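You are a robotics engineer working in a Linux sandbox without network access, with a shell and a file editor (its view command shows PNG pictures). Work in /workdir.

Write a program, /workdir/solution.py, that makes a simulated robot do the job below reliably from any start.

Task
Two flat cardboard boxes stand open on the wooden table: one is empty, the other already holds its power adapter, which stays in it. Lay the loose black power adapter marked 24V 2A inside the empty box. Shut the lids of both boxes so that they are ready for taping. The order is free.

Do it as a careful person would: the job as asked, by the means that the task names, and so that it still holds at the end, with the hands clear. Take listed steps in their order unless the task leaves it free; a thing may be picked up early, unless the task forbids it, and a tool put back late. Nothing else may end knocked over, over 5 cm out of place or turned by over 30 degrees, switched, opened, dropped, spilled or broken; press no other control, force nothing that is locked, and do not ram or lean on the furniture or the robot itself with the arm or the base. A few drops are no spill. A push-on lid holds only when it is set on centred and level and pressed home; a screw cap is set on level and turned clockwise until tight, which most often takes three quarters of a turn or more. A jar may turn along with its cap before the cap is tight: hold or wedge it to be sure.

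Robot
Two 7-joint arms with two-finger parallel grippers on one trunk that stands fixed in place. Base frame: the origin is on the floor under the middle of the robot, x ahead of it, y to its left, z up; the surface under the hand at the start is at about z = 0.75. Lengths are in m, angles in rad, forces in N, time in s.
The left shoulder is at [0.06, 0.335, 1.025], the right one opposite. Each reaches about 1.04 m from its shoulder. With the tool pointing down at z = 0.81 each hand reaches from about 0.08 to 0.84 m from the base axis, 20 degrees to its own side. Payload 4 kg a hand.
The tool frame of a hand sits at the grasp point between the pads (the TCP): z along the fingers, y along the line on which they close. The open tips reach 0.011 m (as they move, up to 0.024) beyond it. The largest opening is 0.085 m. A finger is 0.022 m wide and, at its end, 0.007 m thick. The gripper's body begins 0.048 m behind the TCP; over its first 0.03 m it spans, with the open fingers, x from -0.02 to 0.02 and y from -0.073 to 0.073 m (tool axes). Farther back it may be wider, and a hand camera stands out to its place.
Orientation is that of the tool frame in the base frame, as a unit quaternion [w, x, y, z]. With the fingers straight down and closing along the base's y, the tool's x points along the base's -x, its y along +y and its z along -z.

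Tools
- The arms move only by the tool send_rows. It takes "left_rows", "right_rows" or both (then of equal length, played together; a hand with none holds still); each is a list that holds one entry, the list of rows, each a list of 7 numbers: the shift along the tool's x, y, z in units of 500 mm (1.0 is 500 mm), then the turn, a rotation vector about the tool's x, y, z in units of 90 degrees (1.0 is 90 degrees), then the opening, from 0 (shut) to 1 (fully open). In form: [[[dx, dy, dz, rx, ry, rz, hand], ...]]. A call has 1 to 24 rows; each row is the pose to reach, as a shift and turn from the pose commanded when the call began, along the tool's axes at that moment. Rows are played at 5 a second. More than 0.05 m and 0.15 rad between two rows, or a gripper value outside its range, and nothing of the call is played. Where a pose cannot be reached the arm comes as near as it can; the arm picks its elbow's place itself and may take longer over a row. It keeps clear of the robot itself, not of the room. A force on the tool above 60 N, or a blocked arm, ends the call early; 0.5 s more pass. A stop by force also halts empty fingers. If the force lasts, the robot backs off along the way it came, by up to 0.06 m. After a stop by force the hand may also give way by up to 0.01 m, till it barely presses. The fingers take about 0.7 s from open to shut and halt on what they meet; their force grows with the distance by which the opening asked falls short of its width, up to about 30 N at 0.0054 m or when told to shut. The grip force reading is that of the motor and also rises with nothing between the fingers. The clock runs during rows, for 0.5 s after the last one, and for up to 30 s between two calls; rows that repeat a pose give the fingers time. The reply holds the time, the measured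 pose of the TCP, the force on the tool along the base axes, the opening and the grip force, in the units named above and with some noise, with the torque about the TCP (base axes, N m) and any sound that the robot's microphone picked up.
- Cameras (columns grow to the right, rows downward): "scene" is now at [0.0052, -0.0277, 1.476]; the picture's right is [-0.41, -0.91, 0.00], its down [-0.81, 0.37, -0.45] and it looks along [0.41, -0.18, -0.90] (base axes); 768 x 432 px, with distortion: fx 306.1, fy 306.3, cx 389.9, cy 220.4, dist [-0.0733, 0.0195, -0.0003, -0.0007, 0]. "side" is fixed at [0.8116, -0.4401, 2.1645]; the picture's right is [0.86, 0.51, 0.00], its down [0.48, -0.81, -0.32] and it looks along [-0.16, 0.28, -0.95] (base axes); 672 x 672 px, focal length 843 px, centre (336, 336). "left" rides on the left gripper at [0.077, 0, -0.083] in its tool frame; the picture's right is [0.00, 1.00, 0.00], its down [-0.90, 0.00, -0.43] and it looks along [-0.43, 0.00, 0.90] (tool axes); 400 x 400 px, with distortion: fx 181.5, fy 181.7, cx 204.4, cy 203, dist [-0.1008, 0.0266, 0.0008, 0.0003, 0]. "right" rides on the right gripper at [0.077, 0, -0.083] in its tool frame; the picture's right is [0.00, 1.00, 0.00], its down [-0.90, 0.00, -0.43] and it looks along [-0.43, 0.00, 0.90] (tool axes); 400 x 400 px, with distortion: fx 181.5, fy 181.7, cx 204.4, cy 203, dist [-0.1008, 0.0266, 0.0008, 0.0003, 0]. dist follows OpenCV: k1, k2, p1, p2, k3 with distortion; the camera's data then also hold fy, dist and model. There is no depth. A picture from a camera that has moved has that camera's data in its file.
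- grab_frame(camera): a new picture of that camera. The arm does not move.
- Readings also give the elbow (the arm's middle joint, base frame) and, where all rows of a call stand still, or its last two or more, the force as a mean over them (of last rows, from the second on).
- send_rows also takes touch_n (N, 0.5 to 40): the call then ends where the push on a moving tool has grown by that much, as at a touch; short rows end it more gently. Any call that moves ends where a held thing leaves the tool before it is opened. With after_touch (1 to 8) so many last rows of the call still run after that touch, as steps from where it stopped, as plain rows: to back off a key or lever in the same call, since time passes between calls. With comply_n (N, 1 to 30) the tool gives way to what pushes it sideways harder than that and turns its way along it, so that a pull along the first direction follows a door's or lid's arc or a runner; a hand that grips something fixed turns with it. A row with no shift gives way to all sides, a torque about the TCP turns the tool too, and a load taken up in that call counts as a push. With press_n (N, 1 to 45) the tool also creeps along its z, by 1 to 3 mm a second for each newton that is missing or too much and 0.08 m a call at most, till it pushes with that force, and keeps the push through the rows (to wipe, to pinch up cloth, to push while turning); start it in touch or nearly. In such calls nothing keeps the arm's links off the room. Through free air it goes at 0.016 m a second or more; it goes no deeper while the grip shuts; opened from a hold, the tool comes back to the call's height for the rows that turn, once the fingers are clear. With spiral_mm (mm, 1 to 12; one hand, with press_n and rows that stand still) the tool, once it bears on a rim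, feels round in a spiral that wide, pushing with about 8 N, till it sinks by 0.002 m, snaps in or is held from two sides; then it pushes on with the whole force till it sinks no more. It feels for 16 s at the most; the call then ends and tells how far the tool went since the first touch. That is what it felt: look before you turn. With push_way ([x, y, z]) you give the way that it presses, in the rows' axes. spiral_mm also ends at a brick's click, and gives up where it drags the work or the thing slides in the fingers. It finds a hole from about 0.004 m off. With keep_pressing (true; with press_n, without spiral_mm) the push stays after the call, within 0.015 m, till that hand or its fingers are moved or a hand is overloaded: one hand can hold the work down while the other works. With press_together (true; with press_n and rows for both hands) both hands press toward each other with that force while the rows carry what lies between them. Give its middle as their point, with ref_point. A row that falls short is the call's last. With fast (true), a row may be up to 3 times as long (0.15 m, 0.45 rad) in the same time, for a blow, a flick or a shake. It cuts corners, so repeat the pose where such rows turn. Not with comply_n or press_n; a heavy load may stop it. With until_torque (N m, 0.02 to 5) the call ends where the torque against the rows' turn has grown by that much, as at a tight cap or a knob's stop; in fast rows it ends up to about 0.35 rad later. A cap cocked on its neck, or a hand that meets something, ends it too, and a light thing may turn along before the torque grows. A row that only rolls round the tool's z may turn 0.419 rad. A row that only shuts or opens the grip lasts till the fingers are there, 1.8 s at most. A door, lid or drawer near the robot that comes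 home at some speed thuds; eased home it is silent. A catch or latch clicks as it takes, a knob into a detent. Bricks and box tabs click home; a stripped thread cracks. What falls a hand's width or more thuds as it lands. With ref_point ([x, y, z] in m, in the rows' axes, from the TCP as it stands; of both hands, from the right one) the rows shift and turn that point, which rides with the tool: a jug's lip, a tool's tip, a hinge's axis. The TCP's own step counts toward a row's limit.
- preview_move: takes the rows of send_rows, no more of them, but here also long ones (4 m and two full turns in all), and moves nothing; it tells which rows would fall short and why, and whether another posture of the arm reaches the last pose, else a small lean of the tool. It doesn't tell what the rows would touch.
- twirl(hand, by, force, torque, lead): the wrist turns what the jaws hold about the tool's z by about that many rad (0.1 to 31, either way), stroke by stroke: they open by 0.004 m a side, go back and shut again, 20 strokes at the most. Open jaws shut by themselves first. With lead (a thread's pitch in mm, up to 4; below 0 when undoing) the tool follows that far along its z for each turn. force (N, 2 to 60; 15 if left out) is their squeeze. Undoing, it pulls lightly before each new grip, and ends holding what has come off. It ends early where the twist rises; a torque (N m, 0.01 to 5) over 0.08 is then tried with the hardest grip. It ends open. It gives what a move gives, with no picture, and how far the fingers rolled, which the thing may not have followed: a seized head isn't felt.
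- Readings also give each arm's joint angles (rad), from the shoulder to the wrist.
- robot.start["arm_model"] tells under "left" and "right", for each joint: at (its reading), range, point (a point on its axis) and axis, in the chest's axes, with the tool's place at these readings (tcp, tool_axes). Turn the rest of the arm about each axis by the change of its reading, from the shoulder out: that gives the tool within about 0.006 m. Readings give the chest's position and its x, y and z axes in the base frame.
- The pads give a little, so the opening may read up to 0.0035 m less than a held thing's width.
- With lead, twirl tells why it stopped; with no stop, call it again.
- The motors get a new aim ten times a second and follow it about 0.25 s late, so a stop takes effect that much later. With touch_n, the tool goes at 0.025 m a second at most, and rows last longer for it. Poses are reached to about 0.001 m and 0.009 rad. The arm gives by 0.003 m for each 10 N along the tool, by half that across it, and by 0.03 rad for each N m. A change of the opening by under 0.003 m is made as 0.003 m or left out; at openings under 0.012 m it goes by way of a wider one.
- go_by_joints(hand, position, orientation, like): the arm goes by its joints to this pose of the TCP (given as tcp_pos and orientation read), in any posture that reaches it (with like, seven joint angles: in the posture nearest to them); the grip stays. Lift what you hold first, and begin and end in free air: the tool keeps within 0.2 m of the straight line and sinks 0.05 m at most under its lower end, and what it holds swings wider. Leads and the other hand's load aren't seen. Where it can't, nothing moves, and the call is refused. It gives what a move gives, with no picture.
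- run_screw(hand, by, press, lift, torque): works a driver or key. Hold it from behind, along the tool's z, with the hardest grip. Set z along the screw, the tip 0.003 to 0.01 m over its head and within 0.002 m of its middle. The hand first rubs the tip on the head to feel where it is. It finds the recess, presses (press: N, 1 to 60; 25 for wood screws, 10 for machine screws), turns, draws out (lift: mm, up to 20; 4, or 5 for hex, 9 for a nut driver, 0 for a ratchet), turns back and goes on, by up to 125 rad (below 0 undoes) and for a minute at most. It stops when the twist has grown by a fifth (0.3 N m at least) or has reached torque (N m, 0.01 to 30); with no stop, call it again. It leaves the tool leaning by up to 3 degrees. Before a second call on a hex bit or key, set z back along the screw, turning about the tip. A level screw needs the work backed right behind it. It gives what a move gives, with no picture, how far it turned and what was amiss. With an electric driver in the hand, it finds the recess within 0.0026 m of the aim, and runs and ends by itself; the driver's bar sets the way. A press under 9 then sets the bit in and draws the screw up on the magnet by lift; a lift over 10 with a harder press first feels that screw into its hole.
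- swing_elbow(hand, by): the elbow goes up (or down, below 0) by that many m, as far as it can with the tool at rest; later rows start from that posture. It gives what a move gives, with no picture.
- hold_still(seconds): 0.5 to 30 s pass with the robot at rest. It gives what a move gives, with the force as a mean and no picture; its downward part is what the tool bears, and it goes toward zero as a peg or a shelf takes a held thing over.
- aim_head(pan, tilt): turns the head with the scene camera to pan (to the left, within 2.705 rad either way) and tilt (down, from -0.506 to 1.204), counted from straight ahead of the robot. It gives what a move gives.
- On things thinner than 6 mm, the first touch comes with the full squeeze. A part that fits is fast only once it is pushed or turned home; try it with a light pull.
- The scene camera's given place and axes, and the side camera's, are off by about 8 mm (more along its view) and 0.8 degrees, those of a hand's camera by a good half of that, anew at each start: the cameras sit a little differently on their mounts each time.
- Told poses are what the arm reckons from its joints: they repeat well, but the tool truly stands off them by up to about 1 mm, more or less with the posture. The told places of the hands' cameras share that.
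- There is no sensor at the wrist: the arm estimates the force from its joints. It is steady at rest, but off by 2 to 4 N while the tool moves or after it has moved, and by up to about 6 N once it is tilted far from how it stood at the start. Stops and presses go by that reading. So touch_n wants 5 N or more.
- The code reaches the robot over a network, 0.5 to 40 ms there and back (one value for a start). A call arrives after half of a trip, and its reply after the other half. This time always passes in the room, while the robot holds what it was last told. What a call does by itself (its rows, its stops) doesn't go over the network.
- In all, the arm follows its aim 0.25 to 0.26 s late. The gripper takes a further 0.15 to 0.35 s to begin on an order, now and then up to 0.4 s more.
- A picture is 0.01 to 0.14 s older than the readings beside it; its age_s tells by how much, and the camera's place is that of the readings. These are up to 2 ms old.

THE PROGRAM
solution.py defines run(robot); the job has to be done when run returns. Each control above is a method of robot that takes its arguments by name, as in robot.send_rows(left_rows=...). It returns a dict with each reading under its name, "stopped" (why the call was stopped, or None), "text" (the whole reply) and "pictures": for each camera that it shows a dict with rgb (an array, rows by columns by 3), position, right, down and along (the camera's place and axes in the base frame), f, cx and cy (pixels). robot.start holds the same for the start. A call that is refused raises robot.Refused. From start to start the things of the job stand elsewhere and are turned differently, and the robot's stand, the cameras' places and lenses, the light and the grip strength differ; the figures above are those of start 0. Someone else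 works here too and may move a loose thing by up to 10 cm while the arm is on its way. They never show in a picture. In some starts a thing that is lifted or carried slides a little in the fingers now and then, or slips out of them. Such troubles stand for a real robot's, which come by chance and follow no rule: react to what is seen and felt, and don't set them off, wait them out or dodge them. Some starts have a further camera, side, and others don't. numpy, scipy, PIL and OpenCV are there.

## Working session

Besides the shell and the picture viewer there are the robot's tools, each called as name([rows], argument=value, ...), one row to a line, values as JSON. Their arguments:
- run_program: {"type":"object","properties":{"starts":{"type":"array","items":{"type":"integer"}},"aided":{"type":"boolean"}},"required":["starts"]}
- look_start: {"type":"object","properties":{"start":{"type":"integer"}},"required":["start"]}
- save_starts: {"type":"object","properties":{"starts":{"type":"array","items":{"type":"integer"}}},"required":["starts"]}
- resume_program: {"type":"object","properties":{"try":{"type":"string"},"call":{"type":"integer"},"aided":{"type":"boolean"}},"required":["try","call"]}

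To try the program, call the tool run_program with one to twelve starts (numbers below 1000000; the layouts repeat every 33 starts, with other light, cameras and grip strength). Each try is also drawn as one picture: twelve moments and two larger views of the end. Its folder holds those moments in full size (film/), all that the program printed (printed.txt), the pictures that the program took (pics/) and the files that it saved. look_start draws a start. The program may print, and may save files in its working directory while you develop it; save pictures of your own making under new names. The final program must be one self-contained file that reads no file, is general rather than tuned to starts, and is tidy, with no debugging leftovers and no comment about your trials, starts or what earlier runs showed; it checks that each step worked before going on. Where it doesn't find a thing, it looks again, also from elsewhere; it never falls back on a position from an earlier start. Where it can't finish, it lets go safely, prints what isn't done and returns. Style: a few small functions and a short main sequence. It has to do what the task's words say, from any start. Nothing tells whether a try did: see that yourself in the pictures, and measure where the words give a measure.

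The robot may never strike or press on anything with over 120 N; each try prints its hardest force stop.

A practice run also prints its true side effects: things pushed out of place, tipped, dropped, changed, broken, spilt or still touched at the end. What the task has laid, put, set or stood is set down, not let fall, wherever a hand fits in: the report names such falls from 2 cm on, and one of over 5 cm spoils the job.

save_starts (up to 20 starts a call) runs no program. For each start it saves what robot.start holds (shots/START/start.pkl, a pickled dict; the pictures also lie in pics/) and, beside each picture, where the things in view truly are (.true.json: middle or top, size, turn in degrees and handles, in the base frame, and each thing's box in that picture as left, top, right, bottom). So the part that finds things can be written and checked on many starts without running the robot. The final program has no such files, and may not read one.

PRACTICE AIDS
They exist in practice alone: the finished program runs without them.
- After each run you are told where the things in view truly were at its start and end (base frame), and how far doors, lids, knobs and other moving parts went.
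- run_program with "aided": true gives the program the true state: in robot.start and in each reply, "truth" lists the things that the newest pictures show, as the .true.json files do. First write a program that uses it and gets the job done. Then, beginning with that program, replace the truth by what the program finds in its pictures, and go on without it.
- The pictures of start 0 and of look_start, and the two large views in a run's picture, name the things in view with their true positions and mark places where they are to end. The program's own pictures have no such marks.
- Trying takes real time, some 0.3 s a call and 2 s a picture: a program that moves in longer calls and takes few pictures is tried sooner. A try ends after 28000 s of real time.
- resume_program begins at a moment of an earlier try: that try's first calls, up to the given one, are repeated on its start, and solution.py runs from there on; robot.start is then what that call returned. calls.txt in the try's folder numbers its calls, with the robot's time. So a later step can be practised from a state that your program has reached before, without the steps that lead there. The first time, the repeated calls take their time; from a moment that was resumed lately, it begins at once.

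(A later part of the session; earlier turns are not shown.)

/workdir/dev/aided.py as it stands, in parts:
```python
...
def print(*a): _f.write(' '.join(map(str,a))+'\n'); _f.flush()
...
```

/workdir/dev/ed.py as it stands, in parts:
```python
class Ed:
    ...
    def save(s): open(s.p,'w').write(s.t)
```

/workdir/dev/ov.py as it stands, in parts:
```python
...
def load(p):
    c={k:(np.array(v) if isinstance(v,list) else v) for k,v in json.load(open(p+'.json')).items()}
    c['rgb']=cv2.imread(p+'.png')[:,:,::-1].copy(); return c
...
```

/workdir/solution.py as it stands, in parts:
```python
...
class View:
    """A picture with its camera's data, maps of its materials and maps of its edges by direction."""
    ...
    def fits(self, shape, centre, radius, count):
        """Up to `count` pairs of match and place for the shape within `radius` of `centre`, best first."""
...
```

run_program(starts=[20,21,22,23,24,25,26,27,28,29], aided=false)

```text
start 20: the program ran to its end; ended at 168 s after 65 calls; force stops 0; side effects: none; picture: runs/038_start20/film.png
truly, at the start (base frame, m): twenty-four volt two amp power adapter middle [0.685, -0.27, 0.765], turned -125.0 degrees; twenty-four volt two amp adapter box top [0.66, 0.071, 0.753], turned 116.0 degrees; twenty-four volt two amp adapter box lid middle [0.634, 0.125, 0.857], turned to 95.0 degrees (shut 0.0, open 170.0); gashed adapter box lid middle [0.933, 0.035, 0.857], turned to 95.0 degrees (shut 0.0, open 170.0); packing tape roll middle [0.6, 0.311, 0.81], turned -89.0 degrees; twenty-four volt two amp adapter box middle [0.66, 0.071, 0.774], turned 116.0 degrees
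truly, at the end (base frame, m): twenty-four volt two amp power adapter middle [0.663, 0.069, 0.768], turned -155.0 degrees; twenty-four volt two amp adapter box top [0.661, 0.07, 0.753], turned 116.0 degrees; twenty-four volt two amp adapter box lid middle [0.663, 0.067, 0.798], turned to -0.0 degrees (shut 0.0, open 170.0); gashed adapter box lid middle [0.936, 0.099, 0.798], turned to -0.0 degrees (shut 0.0, open 170.0); free end of the full spare tape roll middle [0.424, 0.739, 0.984], turned to 0.0 degrees (shut -10.0, open 178.0); packing tape roll middle [0.6, 0.311, 0.81], turned -89.0 degrees
truly, parts that move: twenty-four volt two amp adapter box lid turns from 0 (shut) to 170 (open) degrees: 95 at the start, -0 to 95 on the way, -0 at the end; gashed adapter box lid turns from 0 (shut) to 170 (open) degrees: 95 at the start, -0 to 95 on the way, -0 at the end; free end of the full spare tape roll turns from -10 (shut) to 178 (open) degrees: 0 at the start, 0 to 0 on the way, 0 at the end; flat adapter box lid turns from 0 (shut) to 170 (open) degrees: -0 at the start, -0 to -0 on the way, -0 at the end; long box lid turns from 0 (shut) to 170 (open) degrees: -0 at the start, -0 to -0 on the way, -0 at the end; small flat box lid turns from 0 (shut) to 170 (open) degrees: -0 at the start, -0 to -0 on the way, -0 at the end; small carton back long flap turns from 0 (shut) to 170 (open) degrees: 0 at the start, 0 to 0 on the way, 0 at the end; small carton front long flap turns from 0 (shut) to 170 (open) degrees: -0 at the start, -0 to -0 on the way, -0 at the end
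The adapter was not met where it had been seen; looking again.

start 21: the program ran to its end; ended at 136 s after 54 calls; force stops 0; side effects: none; picture: runs/038_start21/film.png
truly, at the start (base frame, m): twenty-four volt two amp power adapter middle [0.552, -0.243, 0.765], turned -154.0 degrees; twenty-four volt two amp adapter box top [0.581, 0.126, 0.753], turned -8.0 degrees; twenty-four volt two amp adapter box lid middle [0.641, 0.118, 0.857], turned to 95.0 degrees (shut 0.0, open 170.0); gashed adapter box lid middle [0.883, 0.085, 0.857], turned to 95.0 degrees (shut 0.0, open 170.0); packing tape roll middle [0.55, 0.361, 0.81], turned -89.0 degrees; twenty-four volt two amp adapter box middle [0.581, 0.126, 0.774], turned -8.0 degrees
truly, at the end (base frame, m): twenty-four volt two amp power adapter middle [0.579, 0.127, 0.768], turned -97.0 degrees; twenty-four volt two amp adapter box top [0.581, 0.126, 0.753], turned -8.0 degrees; twenty-four volt two amp adapter box lid middle [0.577, 0.126, 0.798], turned to -0.0 degrees (shut 0.0, open 170.0); gashed adapter box lid middle [0.886, 0.149, 0.798], turned to -0.0 degrees (shut 0.0, open 170.0); packing tape roll middle [0.55, 0.361, 0.81], turned -89.0 degrees
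truly, parts that move: twenty-four volt two amp adapter box lid turns from 0 (shut) to 170 (open) degrees: 95 at the start, -0 to 95 on the way, -0 at the end; gashed adapter box lid turns from 0 (shut) to 170 (open) degrees: 95 at the start, -0 to 95 on the way, -0 at the end; free end of the full spare tape roll turns from -10 (shut) to 178 (open) degrees: 0 at the start, 0 to 0 on the way, 0 at the end; flat adapter box lid turns from 0 (shut) to 170 (open) degrees: -0 at the start, -0 to -0 on the way, -0 at the end; long box lid turns from 0 (shut) to 170 (open) degrees: -0 at the start, -0 to -0 on the way, -0 at the end; small carton back long flap turns from 0 (shut) to 170 (open) degrees: 0 at the start, 0 to 0 on the way, 0 at the end; small flat box lid turns from 0 (shut) to 170 (open) degrees: -0 at the start, -0 to -0 on the way, -0 at the end; small carton front long flap turns from 0 (shut) to 170 (open) degrees: -0 at the start, -0 to -0 on the way, -0 at the end

start 22: the program ran to its end; ended at 141 s after 54 calls; force stops 0; side effects: none; picture: runs/038_start22/film.png
truly, at the start (base frame, m): twenty-four volt two amp power adapter middle [0.658, -0.245, 0.765], turned 77.0 degrees; twenty-four volt two amp adapter box top [0.628, 0.044, 0.753], turned 54.0 degrees; twenty-four volt two amp adapter box lid middle [0.663, 0.093, 0.857], turned to 95.0 degrees (shut 0.0, open 170.0); gashed adapter box lid middle [0.933, 0.085, 0.857], turned to 95.0 degrees (shut 0.0, open 170.0); packing tape roll middle [0.6, 0.361, 0.81], turned -89.0 degrees; twenty-four volt two amp adapter box middle [0.628, 0.044, 0.774], turned 54.0 degrees
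truly, at the end (base frame, m): twenty-four volt two amp power adapter middle [0.625, 0.043, 0.768], turned -36.0 degrees; twenty-four volt two amp adapter box top [0.628, 0.044, 0.753], turned 54.0 degrees; twenty-four volt two amp adapter box lid middle [0.626, 0.041, 0.798], turned to -0.0 degrees (shut 0.0, open 170.0); gashed adapter box lid middle [0.936, 0.149, 0.798], turned to -0.0 degrees (shut 0.0, open 170.0); packing tape roll middle [0.6, 0.361, 0.81], turned -89.0 degrees
truly, parts that move: twenty-four volt two amp adapter box lid turns from 0 (shut) to 170 (open) degrees: 95 at the start, -0 to 95 on the way, -0 at the end; gashed adapter box lid turns from 0 (shut) to 170 (open) degrees: 95 at the start, -0 to 95 on the way, -0 at the end; flat adapter box lid turns from 0 (shut) to 170 (open) degrees: -0 at the start, -0 to -0 on the way, -0 at the end; long box lid turns from 0 (shut) to 170 (open) degrees: -0 at the start, -0 to -0 on the way, -0 at the end; small flat box lid turns from 0 (shut) to 170 (open) degrees: -0 at the start, -0 to -0 on the way, -0 at the end; small carton back long flap turns from 0 (shut) to 170 (open) degrees: 0 at the start, 0 to 0 on the way, 0 at the end; small carton front long flap turns from 0 (shut) to 170 (open) degrees: -0 at the start, -0 to -0 on the way, -0 at the end

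start 23: the program ran to its end; ended at 139 s after 54 calls; force stops 0; side effects: none; picture: runs/038_start23/film.png
truly, at the start (base frame, m): twenty-four volt two amp power adapter middle [0.645, -0.186, 0.765], turned -132.0 degrees; twenty-four volt two amp adapter box top [0.635, 0.115, 0.753], turned -22.0 degrees; twenty-four volt two amp adapter box lid middle [0.691, 0.093, 0.857], turned to 95.0 degrees (shut 0.0, open 170.0); gashed adapter box lid middle [0.933, 0.035, 0.857], turned to 95.0 degrees (shut 0.0, open 170.0); packing tape roll middle [0.6, 0.311, 0.81], turned -89.0 degrees; twenty-four volt two amp adapter box middle [0.635, 0.115, 0.774], turned -22.0 degrees
truly, at the end (base frame, m): twenty-four volt two amp power adapter middle [0.632, 0.116, 0.768], turned -111.0 degrees; twenty-four volt two amp adapter box top [0.635, 0.115, 0.753], turned -22.0 degrees; twenty-four volt two amp adapter box lid middle [0.632, 0.116, 0.798], turned to -0.0 degrees (shut 0.0, open 170.0); gashed adapter box lid middle [0.936, 0.099, 0.798], turned to -0.0 degrees (shut 0.0, open 170.0); free end of the full spare tape roll middle [0.424, 0.739, 0.984], turned to 0.0 degrees (shut -10.0, open 178.0); packing tape roll middle [0.6, 0.311, 0.81], turned -89.0 degrees; full spare tape roll middle [0.41, 0.8, 0.984], turned -90.0 degrees
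truly, parts that move: twenty-four volt two amp adapter box lid turns from 0 (shut) to 170 (open) degrees: 95 at the start, -0 to 95 on the way, -0 at the end; gashed adapter box lid turns from 0 (shut) to 170 (open) degrees: 95 at the start, -0 to 95 on the way, -0 at the end; free end of the full spare tape roll turns from -10 (shut) to 178 (open) degrees: 0 at the start, 0 to 0 on the way, 0 at the end; flat adapter box lid turns from 0 (shut) to 170 (open) degrees: -0 at the start, -0 to -0 on the way, -0 at the end; long box lid turns from 0 (shut) to 170 (open) degrees: -0 at the start, -0 to -0 on the way, -0 at the end; small flat box lid turns from 0 (shut) to 170 (open) degrees: -0 at the start, -0 to -0 on the way, -0 at the end; small carton back long flap turns from 0 (shut) to 170 (open) degrees: 0 at the start, 0 to 0 on the way, 0 at the end; small carton front long flap turns from 0 (shut) to 170 (open) degrees: -0 at the start, -0 to -0 on the way, -0 at the end

start 24: the program ran to its end; ended at 137 s after 54 calls; force stops 0; side effects: none; picture: runs/038_start24/film.png
truly, at the start (base frame, m): twenty-four volt two amp power adapter middle [0.744, -0.104, 0.765], turned 46.0 degrees; twenty-four volt two amp adapter box top [0.605, 0.225, 0.753], turned -33.0 degrees; twenty-four volt two amp adapter box lid middle [0.656, 0.192, 0.857], turned to 95.0 degrees (shut 0.0, open 170.0); gashed adapter box lid middle [0.933, 0.135, 0.857], turned to 95.0 degrees (shut 0.0, open 170.0); packing tape roll middle [0.6, 0.411, 0.81], turned -89.0 degrees; twenty-four volt two amp adapter box middle [0.605, 0.225, 0.774], turned -33.0 degrees
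truly, at the end (base frame, m): twenty-four volt two amp power adapter middle [0.599, 0.225, 0.768], turned 58.0 degrees; twenty-four volt two amp adapter box top [0.605, 0.225, 0.753], turned -33.0 degrees; twenty-four volt two amp adapter box lid middle [0.602, 0.227, 0.798], turned to -0.0 degrees (shut 0.0, open 170.0); gashed adapter box lid middle [0.936, 0.199, 0.798], turned to -0.0 degrees (shut 0.0, open 170.0); packing tape roll middle [0.6, 0.411, 0.81], turned -89.0 degrees
truly, parts that move: twenty-four volt two amp adapter box lid turns from 0 (shut) to 170 (open) degrees: 95 at the start, -0 to 95 on the way, -0 at the end; gashed adapter box lid turns from 0 (shut) to 170 (open) degrees: 95 at the start, -0 to 95 on the way, -0 at the end; flat adapter box lid turns from 0 (shut) to 170 (open) degrees: -0 at the start, -0 to -0 on the way, -0 at the end; long box lid turns from 0 (shut) to 170 (open) degrees: -0 at the start, -0 to -0 on the way, -0 at the end; small flat box lid turns from 0 (shut) to 170 (open) degrees: -0 at the start, -0 to -0 on the way, -0 at the end; small carton back long flap turns from 0 (shut) to 170 (open) degrees: 0 at the start, 0 to 0 on the way, 0 at the end; small carton front long flap turns from 0 (shut) to 170 (open) degrees: -0 at the start, -0 to -0 on the way, -0 at the end

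start 25: the program ran to its end; ended at 174 s after 72 calls; force stops 0; side effects: none; picture: runs/038_start25/film.png
truly, at the start (base frame, m): twenty-four volt two amp power adapter middle [0.453, -0.049, 0.765], turned -78.0 degrees; twenty-four volt two amp adapter box top [0.644, 0.084, 0.753], turned -2.0 degrees; twenty-four volt two amp adapter box lid middle [0.704, 0.082, 0.857], turned to 95.0 degrees (shut 0.0, open 170.0); gashed adapter box lid middle [0.883, 0.085, 0.857], turned to 95.0 degrees (shut 0.0, open 170.0); packing tape roll middle [0.55, 0.361, 0.81], turned -89.0 degrees; twenty-four volt two amp adapter box middle [0.644, 0.084, 0.774], turned -2.0 degrees
truly, at the end (base frame, m): twenty-four volt two amp power adapter middle [0.641, 0.082, 0.768], turned -91.0 degrees; twenty-four volt two amp adapter box top [0.644, 0.084, 0.753], turned -2.0 degrees; twenty-four volt two amp adapter box lid middle [0.64, 0.084, 0.798], turned to -0.0 degrees (shut 0.0, open 170.0); gashed adapter box lid middle [0.886, 0.149, 0.798], turned to -0.0 degrees (shut 0.0, open 170.0); packing tape roll middle [0.55, 0.361, 0.81], turned -89.0 degrees
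truly, parts that move: twenty-four volt two amp adapter box lid turns from 0 (shut) to 170 (open) degrees: 95 at the start, -0 to 95 on the way, -0 at the end; gashed adapter box lid turns from 0 (shut) to 170 (open) degrees: 95 at the start, -0 to 95 on the way, -0 at the end; free end of the full spare tape roll turns from -10 (shut) to 178 (open) degrees: 0 at the start, 0 to 0 on the way, 0 at the end; flat adapter box lid turns from 0 (shut) to 170 (open) degrees: -0 at the start, -0 to -0 on the way, -0 at the end; long box lid turns from 0 (shut) to 170 (open) degrees: -0 at the start, -0 to -0 on the way, -0 at the end; small flat box lid turns from 0 (shut) to 170 (open) degrees: -0 at the start, -0 to -0 on the way, -0 at the end; small carton back long flap turns from 0 (shut) to 170 (open) degrees: 0 at the start, 0 to 0 on the way, 0 at the end; small carton front long flap turns from 0 (shut) to 170 (open) degrees: -0 at the start, -0 to -0 on the way, -0 at the end
The adapter slipped from the fingers.

start 26: the program ran to its end; ended at 137 s after 55 calls; force stops 0; side effects: none; picture: runs/038_start26/film.png
truly, at the start (base frame, m): twenty-four volt two amp power adapter middle [0.559, -0.348, 0.765], turned -56.0 degrees; twenty-four volt two amp adapter box top [0.491, 0.232, 0.753], turned -114.0 degrees; twenty-four volt two amp adapter box lid middle [0.466, 0.177, 0.857], turned to 95.0 degrees (shut 0.0, open 170.0); gashed adapter box lid middle [0.883, 0.135, 0.857], turned to 95.0 degrees (shut 0.0, open 170.0); twenty-four volt two amp adapter box middle [0.491, 0.232, 0.774], turned -114.0 degrees; packing tape roll middle [0.55, 0.411, 0.81], turned -89.0 degrees
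truly, at the end (base frame, m): twenty-four volt two amp power adapter middle [0.491, 0.234, 0.768], turned -24.0 degrees; twenty-four volt two amp adapter box top [0.491, 0.232, 0.753], turned -114.0 degrees; twenty-four volt two amp adapter box lid middle [0.493, 0.235, 0.798], turned to -0.0 degrees (shut 0.0, open 170.0); gashed adapter box lid middle [0.886, 0.199, 0.798], turned to -0.0 degrees (shut 0.0, open 170.0); packing tape roll middle [0.55, 0.411, 0.81], turned -89.0 degrees; twenty-four volt two amp adapter box middle [0.491, 0.232, 0.774], turned -114.0 degrees
truly, parts that move: twenty-four volt two amp adapter box lid turns from 0 (shut) to 170 (open) degrees: 95 at the start, -0 to 95 on the way, -0 at the end; gashed adapter box lid turns from 0 (shut) to 170 (open) degrees: 95 at the start, -0 to 95 on the way, -0 at the end; flat adapter box lid turns from 0 (shut) to 170 (open) degrees: -0 at the start, -0 to -0 on the way, -0 at the end; long box lid turns from 0 (shut) to 170 (open) degrees: -0 at the start, -0 to -0 on the way, -0 at the end; small carton back long flap turns from 0 (shut) to 170 (open) degrees: 0 at the start, 0 to 0 on the way, 0 at the end; small flat box lid turns from 0 (shut) to 170 (open) degrees: -0 at the start, -0 to -0 on the way, -0 at the end; small carton front long flap turns from 0 (shut) to 170 (open) degrees: -0 at the start, -0 to -0 on the way, -0 at the end

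start 27: the program ran to its end; ended at 135 s after 54 calls; force stops 0; side effects: none; picture: runs/038_start27/film.png
truly, at the start (base frame, m): twenty-four volt two amp power adapter middle [0.45, -0.266, 0.765], turned -81.0 degrees; twenty-four volt two amp adapter box top [0.541, 0.03, 0.753], turned -50.0 degrees; twenty-four volt two amp adapter box lid middle [0.579, -0.016, 0.857], turned to 95.0 degrees (shut 0.0, open 170.0); gashed adapter box lid middle [0.883, 0.085, 0.857], turned to 95.0 degrees (shut 0.0, open 170.0); twenty-four volt two amp adapter box middle [0.541, 0.03, 0.774], turned -50.0 degrees; packing tape roll middle [0.55, 0.361, 0.81], turned -89.0 degrees
truly, at the end (base frame, m): twenty-four volt two amp power adapter middle [0.542, 0.036, 0.768], turned -141.0 degrees; twenty-four volt two amp adapter box top [0.541, 0.03, 0.753], turned -50.0 degrees; twenty-four volt two amp adapter box lid middle [0.539, 0.033, 0.798], turned to -0.0 degrees (shut 0.0, open 170.0); gashed adapter box lid middle [0.886, 0.149, 0.798], turned to -0.0 degrees (shut 0.0, open 170.0); packing tape roll middle [0.55, 0.361, 0.81], turned -89.0 degrees
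truly, parts that move: twenty-four volt two amp adapter box lid turns from 0 (shut) to 170 (open) degrees: 95 at the start, -0 to 95 on the way, -0 at the end; gashed adapter box lid turns from 0 (shut) to 170 (open) degrees: 95 at the start, -0 to 95 on the way, -0 at the end; flat adapter box lid turns from 0 (shut) to 170 (open) degrees: -0 at the start, -0 to -0 on the way, -0 at the end; long box lid turns from 0 (shut) to 170 (open) degrees: -0 at the start, -0 to -0 on the way, -0 at the end; small carton back long flap turns from 0 (shut) to 170 (open) degrees: 0 at the start, 0 to 0 on the way, 0 at the end; small flat box lid turns from 0 (shut) to 170 (open) degrees: -0 at the start, -0 to -0 on the way, -0 at the end; small carton front long flap turns from 0 (shut) to 170 (open) degrees: -0 at the start, -0 to -0 on the way, -0 at the end

start 28: the program ran to its end; ended at 143 s after 55 calls; force stops 0; side effects: none; picture: runs/038_start28/film.png
truly, at the start (base frame, m): twenty-four volt two amp power adapter middle [0.569, -0.215, 0.765], turned -65.0 degrees; twenty-four volt two amp adapter box top [0.724, 0.104, 0.753], turned 153.0 degrees; twenty-four volt two amp adapter box lid middle [0.67, 0.131, 0.857], turned to 95.0 degrees (shut 0.0, open 170.0); gashed adapter box lid middle [0.933, 0.135, 0.857], turned to 95.0 degrees (shut 0.0, open 170.0); packing tape roll middle [0.6, 0.411, 0.81], turned -89.0 degrees; twenty-four volt two amp adapter box middle [0.724, 0.104, 0.774], turned 153.0 degrees
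truly, at the end (base frame, m): twenty-four volt two amp power adapter middle [0.725, 0.104, 0.768], turned 62.0 degrees; twenty-four volt two amp adapter box top [0.725, 0.104, 0.753], turned 153.0 degrees; twenty-four volt two amp adapter box lid middle [0.728, 0.102, 0.798], turned to -0.0 degrees (shut 0.0, open 170.0); gashed adapter box lid middle [0.937, 0.199, 0.798], turned to -0.0 degrees (shut 0.0, open 170.0); packing tape roll middle [0.6, 0.411, 0.81], turned -89.0 degrees
truly, parts that move: twenty-four volt two amp adapter box lid turns from 0 (shut) to 170 (open) degrees: 95 at the start, -0 to 95.5 on the way, -0 at the end; gashed adapter box lid turns from 0 (shut) to 170 (open) degrees: 95 at the start, -0 to 95 on the way, -0 at the end; flat adapter box lid turns from 0 (shut) to 170 (open) degrees: -0 at the start, -0 to -0 on the way, -0 at the end; long box lid turns from 0 (shut) to 170 (open) degrees: -0 at the start, -0 to -0 on the way, -0 at the end; small flat box lid turns from 0 (shut) to 170 (open) degrees: -0 at the start, -0 to -0 on the way, -0 at the end; small carton back long flap turns from 0 (shut) to 170 (open) degrees: 0 at the start, 0 to 0 on the way, 0 at the end; small carton front long flap turns from 0 (shut) to 170 (open) degrees: -0 at the start, -0 to -0 on the way, -0 at the end

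start 29: the program ran to its end; ended at 161 s after 65 calls; force stops 0; side effects: none; picture: runs/038_start29/film.png
truly, at the start (base frame, m): twenty-four volt two amp power adapter middle [0.538, -0.29, 0.765], turned 47.0 degrees; twenty-four volt two amp adapter box top [0.463, 0.268, 0.753], turned 8.0 degrees; twenty-four volt two amp adapter box lid middle [0.523, 0.276, 0.857], turned to 95.0 degrees (shut 0.0, open 170.0); gashed adapter box lid middle [0.883, 0.185, 0.857], turned to 95.0 degrees (shut 0.0, open 170.0); packing tape roll middle [0.55, 0.461, 0.81], turned -89.0 degrees; twenty-four volt two amp adapter box middle [0.463, 0.268, 0.774], turned 8.0 degrees
truly, at the end (base frame, m): twenty-four volt two amp power adapter middle [0.46, 0.267, 0.768], turned 97.0 degrees; twenty-four volt two amp adapter box top [0.463, 0.268, 0.753], turned 8.0 degrees; twenty-four volt two amp adapter box lid middle [0.459, 0.267, 0.798], turned to -0.0 degrees (shut 0.0, open 170.0); gashed adapter box lid middle [0.886, 0.249, 0.798], turned to -0.0 degrees (shut 0.0, open 170.0); packing tape roll middle [0.55, 0.461, 0.81], turned -89.0 degrees; twenty-four volt two amp adapter box middle [0.463, 0.268, 0.774], turned 8.0 degrees
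truly, parts that move: twenty-four volt two amp adapter box lid turns from 0 (shut) to 170 (open) degrees: 95 at the start, -0 to 95 on the way, -0 at the end; gashed adapter box lid turns from 0 (shut) to 170 (open) degrees: 95 at the start, -0 to 95 on the way, -0 at the end; flat adapter box lid turns from 0 (shut) to 170 (open) degrees: -0 at the start, -0 to -0 on the way, -0 at the end; long box lid turns from 0 (shut) to 170 (open) degrees: -0 at the start, -0 to -0 on the way, -0 at the end; small flat box lid turns from 0 (shut) to 170 (open) degrees: -0 at the start, -0 to -0 on the way, -0 at the end; small carton back long flap turns from 0 (shut) to 170 (open) degrees: 0 at the start, 0 to 0 on the way, 0 at the end; small carton front long flap turns from 0 (shut) to 170 (open) degrees: -0 at the start, -0 to -0 on the way, -0 at the end
The adapter was not met where it had been seen; looking again.
```

View /workdir/runs/038_start25/film.png

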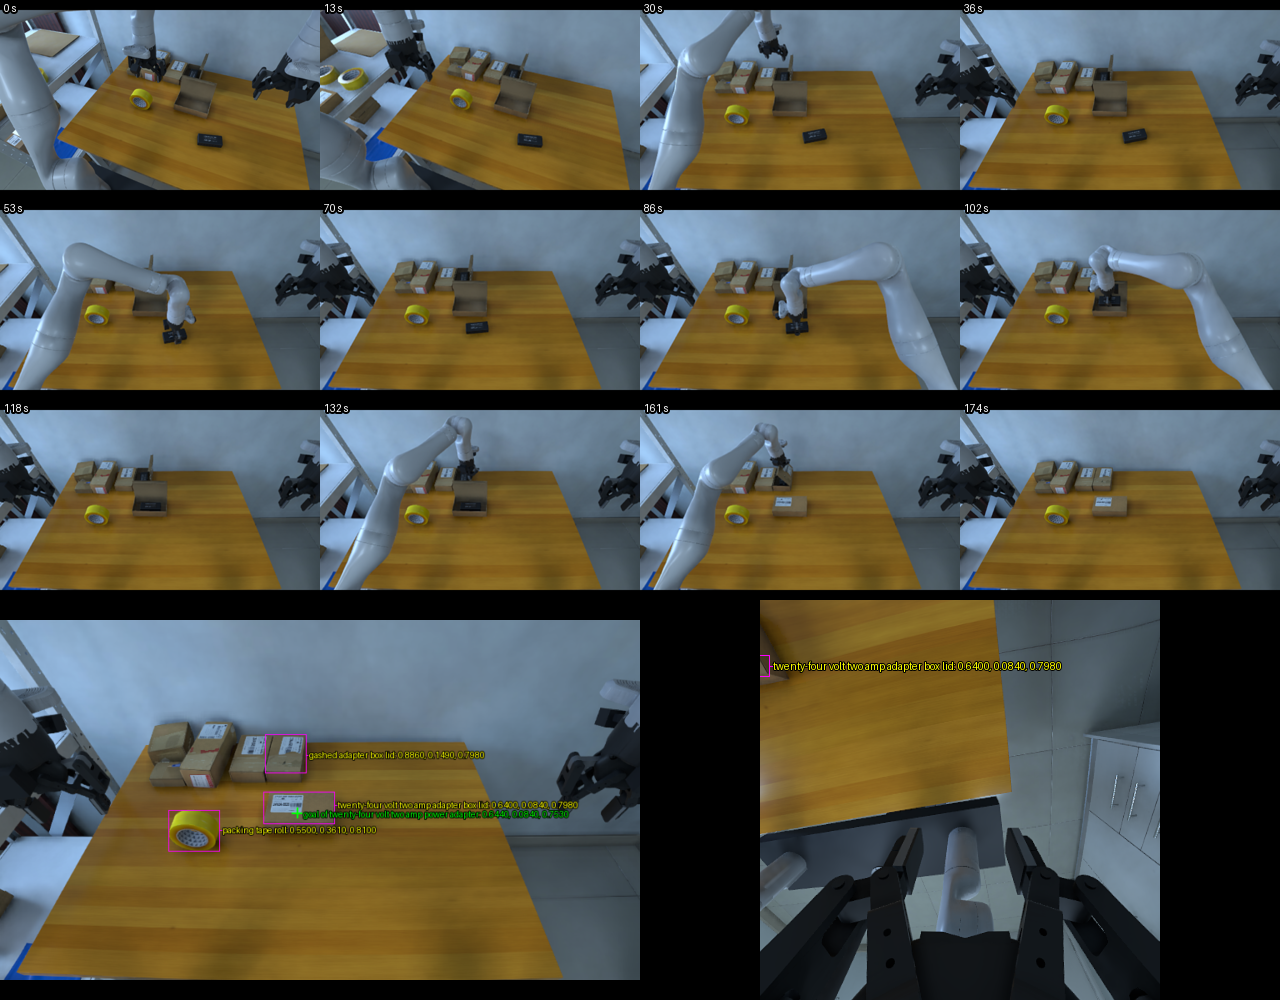

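```bash
cd /workdir && cmp solution.py dev/main.py && cmp solution.py runs/038_start25/solution.py && echo identical; for s in 20 25 29; do echo "== $s"; ls runs/038_start$s/pics | grep png | tr '\n' ' '; echo; done
```

```text
identical
== 20
000_left.png 000_right.png 000_scene.png 000_side.png 008_scene.png 011_left.png 013_left.png 017_scene.png 019_right.png 023_right.png 026_right.png 030_left.png 034_right.png 038_right.png 040_right.png 045_right.png 058_left.png 060_left.png 063_left.png 072_left.png 074_left.png 084_left.png 
== 25
000_left.png 000_right.png 000_scene.png 000_side.png 008_scene.png 011_left.png 013_left.png 015_left.png 018_left.png 022_scene.png 024_left.png 028_left.png 031_left.png 036_left.png 039_left.png 041_left.png 047_right.png 050_right.png 055_right.png 068_left.png 070_left.png 073_left.png 082_left.png 084_left.png 094_left.png 
== 29
000_left.png 000_right.png 000_scene.png 000_side.png 008_scene.png 010_left.png 013_left.png 017_scene.png 019_right.png 023_right.png 029_left.png 033_right.png 037_right.png 039_right.png 045_right.png 058_left.png 060_left.png 063_left.png 072_left.png 074_left.png 084_left.png 
```

```bash
cd /workdir && ls runs/038_start20/film | tail -4 && cat runs/038_start20/pics/019_right.json | head -c 600; echo; python - <<'E'
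import json,glob,numpy as np,cv2
from PIL import Image
import solution as S
def pic(p):
    j=json.load(open(p.replace('.png','.json'))); j['rgb']=np.array(Image.open(p).convert('RGB')); return j
rows=[]
for s,c,names in ((20,(0.685,-0.27),['019','023','026','034']),(29,(0.538,-0.29),['019','023','033','037'])):
    ims=[]
    for n in names:
        p=f'runs/038_start{s}/pics/{n}_right.png'; d=pic(p)
        try: print(s,n,[(round(m,2),q.round(3)) for m,q in S.View(d).fits(S.ADAPTER,np.array(c),0.15,4)[:1]])
        except Exception as e: print('err',repr(e),list(d))
        im=d['rgb'].copy(); cv2.putText(im,f'{s}:{n}',(5,20),0,0.7,(255,255,255),2); ims.append(cv2.resize(im,(320,320)))
    rows.append(np.hstack(ims))
Image.fromarray(np.vstack(rows)).save('/tmp/moved.png')
ends=[]
for s in range(20,30):
    im=np.array(Image.open(f'runs/038_start{s}/film.png').convert('RGB'))[660:900,100:500].copy()
    cv2.putText(im,str(s),(5,20),0,0.7,(255,255,255),2); ends.append(im)
ends+= [np.zeros_like(ends[0])]*2
Image.fromarray(np.vstack([np.hstack(ends[i:i+4]) for i in (0,4,8)])).save('/tmp/ends.png')
E
```

```text
08_117s.png
09_135s.png
10_154s.png
11_168s.png
{"position": [0.7524, -0.2585, 1.1023], "right": [0.1092, -0.994, -0.0005], "down": [-0.8973, -0.0988, 0.4302], "along": [-0.4278, -0.0466, -0.9028], "f": 181.5, "cx": 204.4, "cy": 203.0, "fy": 181.7, "dist": [-0.1008, 0.0266, 0.0008, 0.0003, 0], "model": "radial", "age_s": 0.121}
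20 019 [(np.float64(0.86), array([ 0.696, -0.276,  4.093]))]
20 023 [(np.float64(0.85), array([ 0.694, -0.271,  0.959]))]
20 026 [(np.float64(0.6), array([ 0.706, -0.196,  4.018]))]
20 034 [(np.float64(0.85), array([ 0.711, -0.199,  4.011]))]
29 019 [(np.float64(0.86), array([ 0.54 , -0.287,  3.958]))]
29 023 [(np.float64(0.7), array([ 0.538, -0.29 ,  0.813]))]
29 033 [(np.float64(0.86), array([ 0.615, -0.292,  3.923]))]
29 037 [(np.float64(0.69), array([ 0.615, -0.293,  0.779]))]
```

View /tmp/moved.png

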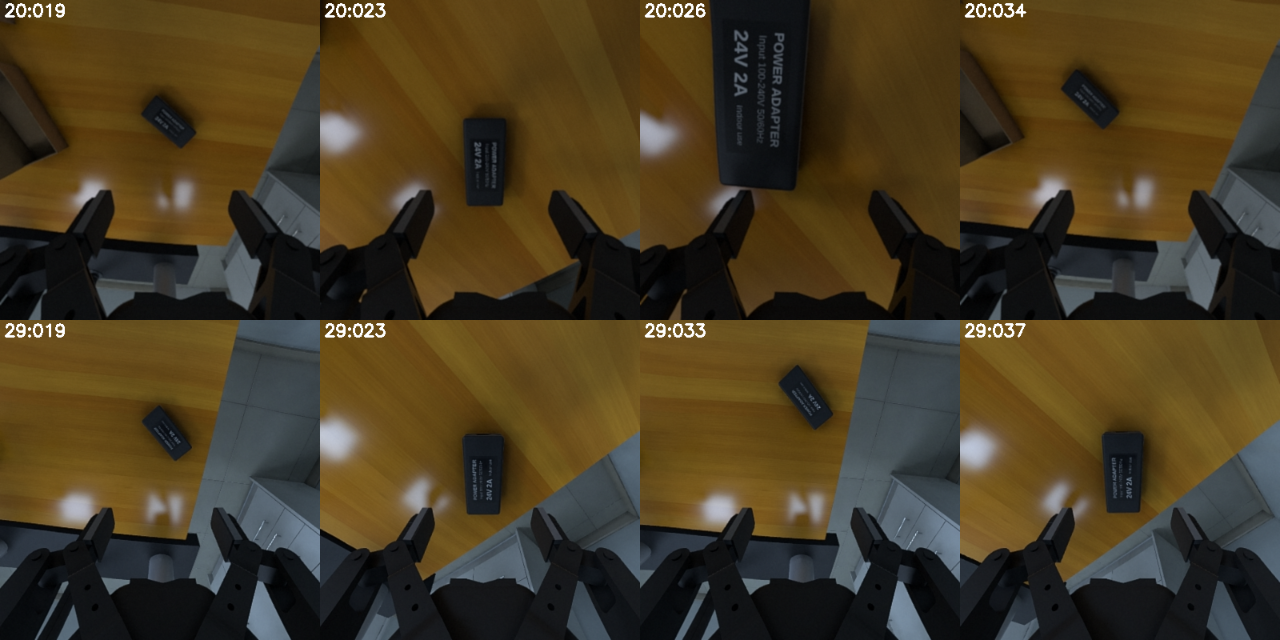

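View /tmp/ends.png

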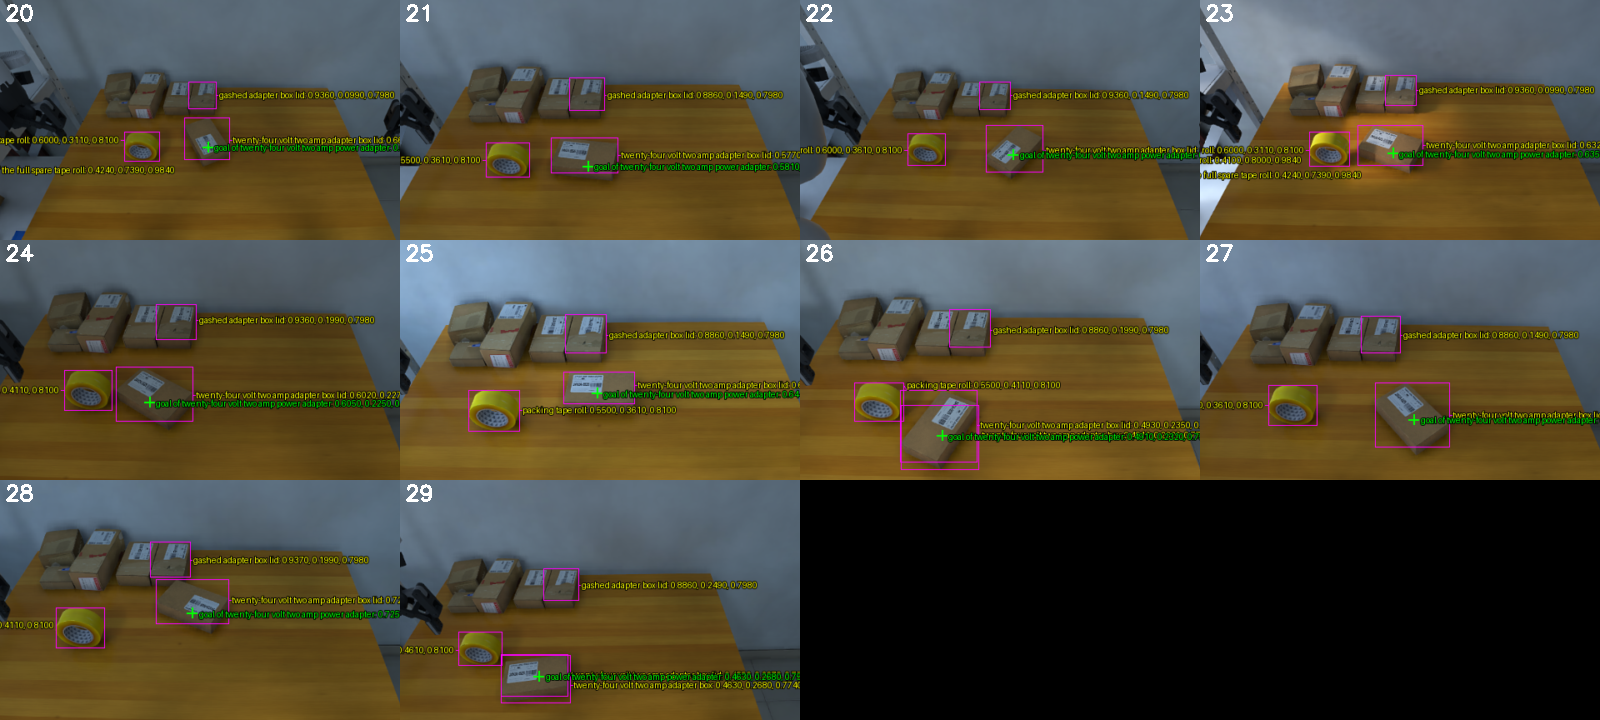

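run_program(starts=[30,31,32], aided=false)

```text
start 30: the program ran to its end; ended at 164 s after 69 calls; force stops 0; side effects: none; picture: runs/039_start30/film.png
truly, at the start (base frame, m): twenty-four volt two amp power adapter middle [0.572, -0.284, 0.765], turned 6.0 degrees; twenty-four volt two amp adapter box top [0.666, 0.019, 0.753], turned 13.0 degrees; twenty-four volt two amp adapter box lid middle [0.725, 0.032, 0.857], turned to 95.0 degrees (shut 0.0, open 170.0); gashed adapter box lid middle [0.883, 0.035, 0.857], turned to 95.0 degrees (shut 0.0, open 170.0); packing tape roll middle [0.55, 0.311, 0.81], turned -89.0 degrees
truly, at the end (base frame, m): twenty-four volt two amp power adapter middle [0.663, 0.016, 0.768], turned 103.0 degrees; twenty-four volt two amp adapter box top [0.666, 0.019, 0.753], turned 13.0 degrees; twenty-four volt two amp adapter box lid middle [0.662, 0.018, 0.798], turned to -0.0 degrees (shut 0.0, open 170.0); gashed adapter box lid middle [0.886, 0.099, 0.798], turned to -0.0 degrees (shut 0.0, open 170.0); free end of the full spare tape roll middle [0.374, 0.739, 0.984], turned to 0.0 degrees (shut -10.0, open 178.0); packing tape roll middle [0.55, 0.311, 0.81], turned -89.0 degrees; full spare tape roll middle [0.36, 0.8, 0.984], turned -90.0 degrees
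truly, parts that move: twenty-four volt two amp adapter box lid turns from 0 (shut) to 170 (open) degrees: 95 at the start, -0 to 95 on the way, -0 at the end; gashed adapter box lid turns from 0 (shut) to 170 (open) degrees: 95 at the start, -0 to 95 on the way, -0 at the end; free end of the full spare tape roll turns from -10 (shut) to 178 (open) degrees: 0 at the start, 0 to 0 on the way, 0 at the end; flat adapter box lid turns from 0 (shut) to 170 (open) degrees: -0 at the start, -0 to -0 on the way, -0 at the end; long box lid turns from 0 (shut) to 170 (open) degrees: -0 at the start, -0 to -0 on the way, -0 at the end; small flat box lid turns from 0 (shut) to 170 (open) degrees: -0 at the start, -0 to -0 on the way, -0 at the end; small carton back long flap turns from 0 (shut) to 170 (open) degrees: 0 at the start, 0 to 0 on the way, 0 at the end; small carton front long flap turns from 0 (shut) to 170 (open) degrees: -0 at the start, -0 to -0 on the way, -0 at the end

start 31: the program ran to its end; ended at 165 s after 67 calls; force stops 0; side effects: none; picture: runs/039_start31/film.png
truly, at the start (base frame, m): twenty-four volt two amp power adapter middle [0.468, -0.348, 0.765], turned 176.0 degrees; twenty-four volt two amp adapter box top [0.637, 0.058, 0.753], turned -46.0 degrees; twenty-four volt two amp adapter box lid middle [0.679, 0.015, 0.857], turned to 95.0 degrees (shut 0.0, open 170.0); gashed adapter box lid middle [0.883, 0.035, 0.857], turned to 95.0 degrees (shut 0.0, open 170.0); packing tape roll middle [0.55, 0.311, 0.81], turned -89.0 degrees; twenty-four volt two amp adapter box middle [0.637, 0.058, 0.774], turned -46.0 degrees
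truly, at the end (base frame, m): twenty-four volt two amp power adapter middle [0.636, 0.061, 0.768], turned -135.0 degrees; twenty-four volt two amp adapter box top [0.637, 0.058, 0.753], turned -46.0 degrees; twenty-four volt two amp adapter box lid middle [0.635, 0.061, 0.798], turned to -0.0 degrees (shut 0.0, open 170.0); gashed adapter box lid middle [0.886, 0.099, 0.798], turned to -0.0 degrees (shut 0.0, open 170.0); free end of the full spare tape roll middle [0.374, 0.739, 0.984], turned to 0.0 degrees (shut -10.0, open 178.0); packing tape roll middle [0.55, 0.311, 0.81], turned -89.0 degrees; full spare tape roll middle [0.36, 0.8, 0.984], turned -90.0 degrees
truly, parts that move: twenty-four volt two amp adapter box lid turns from 0 (shut) to 170 (open) degrees: 95 at the start, -0 to 95 on the way, -0 at the end; gashed adapter box lid turns from 0 (shut) to 170 (open) degrees: 95 at the start, -0 to 95 on the way, -0 at the end; free end of the full spare tape roll turns from -10 (shut) to 178 (open) degrees: 0 at the start, 0 to 0 on the way, 0 at the end; flat adapter box lid turns from 0 (shut) to 170 (open) degrees: -0 at the start, -0 to -0 on the way, -0 at the end; long box lid turns from 0 (shut) to 170 (open) degrees: -0 at the start, -0 to -0 on the way, -0 at the end; small flat box lid turns from 0 (shut) to 170 (open) degrees: -0 at the start, -0 to -0 on the way, -0 at the end; small carton back long flap turns from 0 (shut) to 170 (open) degrees: 0 at the start, 0 to 0 on the way, 0 at the end; small carton front long flap turns from 0 (shut) to 170 (open) degrees: -0 at the start, -0 to -0 on the way, -0 at the end
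The adapter slipped from the fingers.

start 32: the program ran to its end; ended at 142 s after 54 calls; force stops 0; side effects: none; picture: runs/039_start32/film.png
truly, at the start (base frame, m): twenty-four volt two amp power adapter middle [0.61, -0.237, 0.765], turned -51.0 degrees; twenty-four volt two amp adapter box top [0.651, 0.059, 0.753], turned -35.0 degrees; twenty-four volt two amp adapter box lid middle [0.701, 0.025, 0.857], turned to 95.0 degrees (shut 0.0, open 170.0); gashed adapter box lid middle [0.933, 0.085, 0.857], turned to 95.0 degrees (shut 0.0, open 170.0); packing tape roll middle [0.6, 0.361, 0.81], turned -89.0 degrees
truly, at the end (base frame, m): twenty-four volt two amp power adapter middle [0.648, 0.063, 0.768], turned 56.0 degrees; twenty-four volt two amp adapter box top [0.651, 0.059, 0.753], turned -35.0 degrees; twenty-four volt two amp adapter box lid middle [0.648, 0.061, 0.798], turned to -0.0 degrees (shut 0.0, open 170.0); gashed adapter box lid middle [0.936, 0.149, 0.798], turned to -0.0 degrees (shut 0.0, open 170.0); packing tape roll middle [0.6, 0.361, 0.81], turned -89.0 degrees; free end of the full spare tape roll middle [0.424, 0.789, 0.984], turned to 0.0 degrees (shut -10.0, open 178.0)
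truly, parts that move: twenty-four volt two amp adapter box lid turns from 0 (shut) to 170 (open) degrees: 95 at the start, -0 to 95 on the way, -0 at the end; gashed adapter box lid turns from 0 (shut) to 170 (open) degrees: 95 at the start, -0 to 95 on the way, -0 at the end; free end of the full spare tape roll turns from -10 (shut) to 178 (open) degrees: 0 at the start, 0 to 0 on the way, 0 at the end; flat adapter box lid turns from 0 (shut) to 170 (open) degrees: -0 at the start, -0 to -0 on the way, -0 at the end; long box lid turns from 0 (shut) to 170 (open) degrees: -0 at the start, -0 to -0 on the way, -0 at the end; small carton left end flap turns from 0 (shut) to 170 (open) degrees: 0 at the start, 0 to 0 on the way, 0 at the end; small flat box lid turns from 0 (shut) to 170 (open) degrees: -0 at the start, -0 to -0 on the way, -0 at the end; small carton back long flap turns from 0 (shut) to 170 (open) degrees: 0 at the start, 0 to 0 on the way, 0 at the end
```

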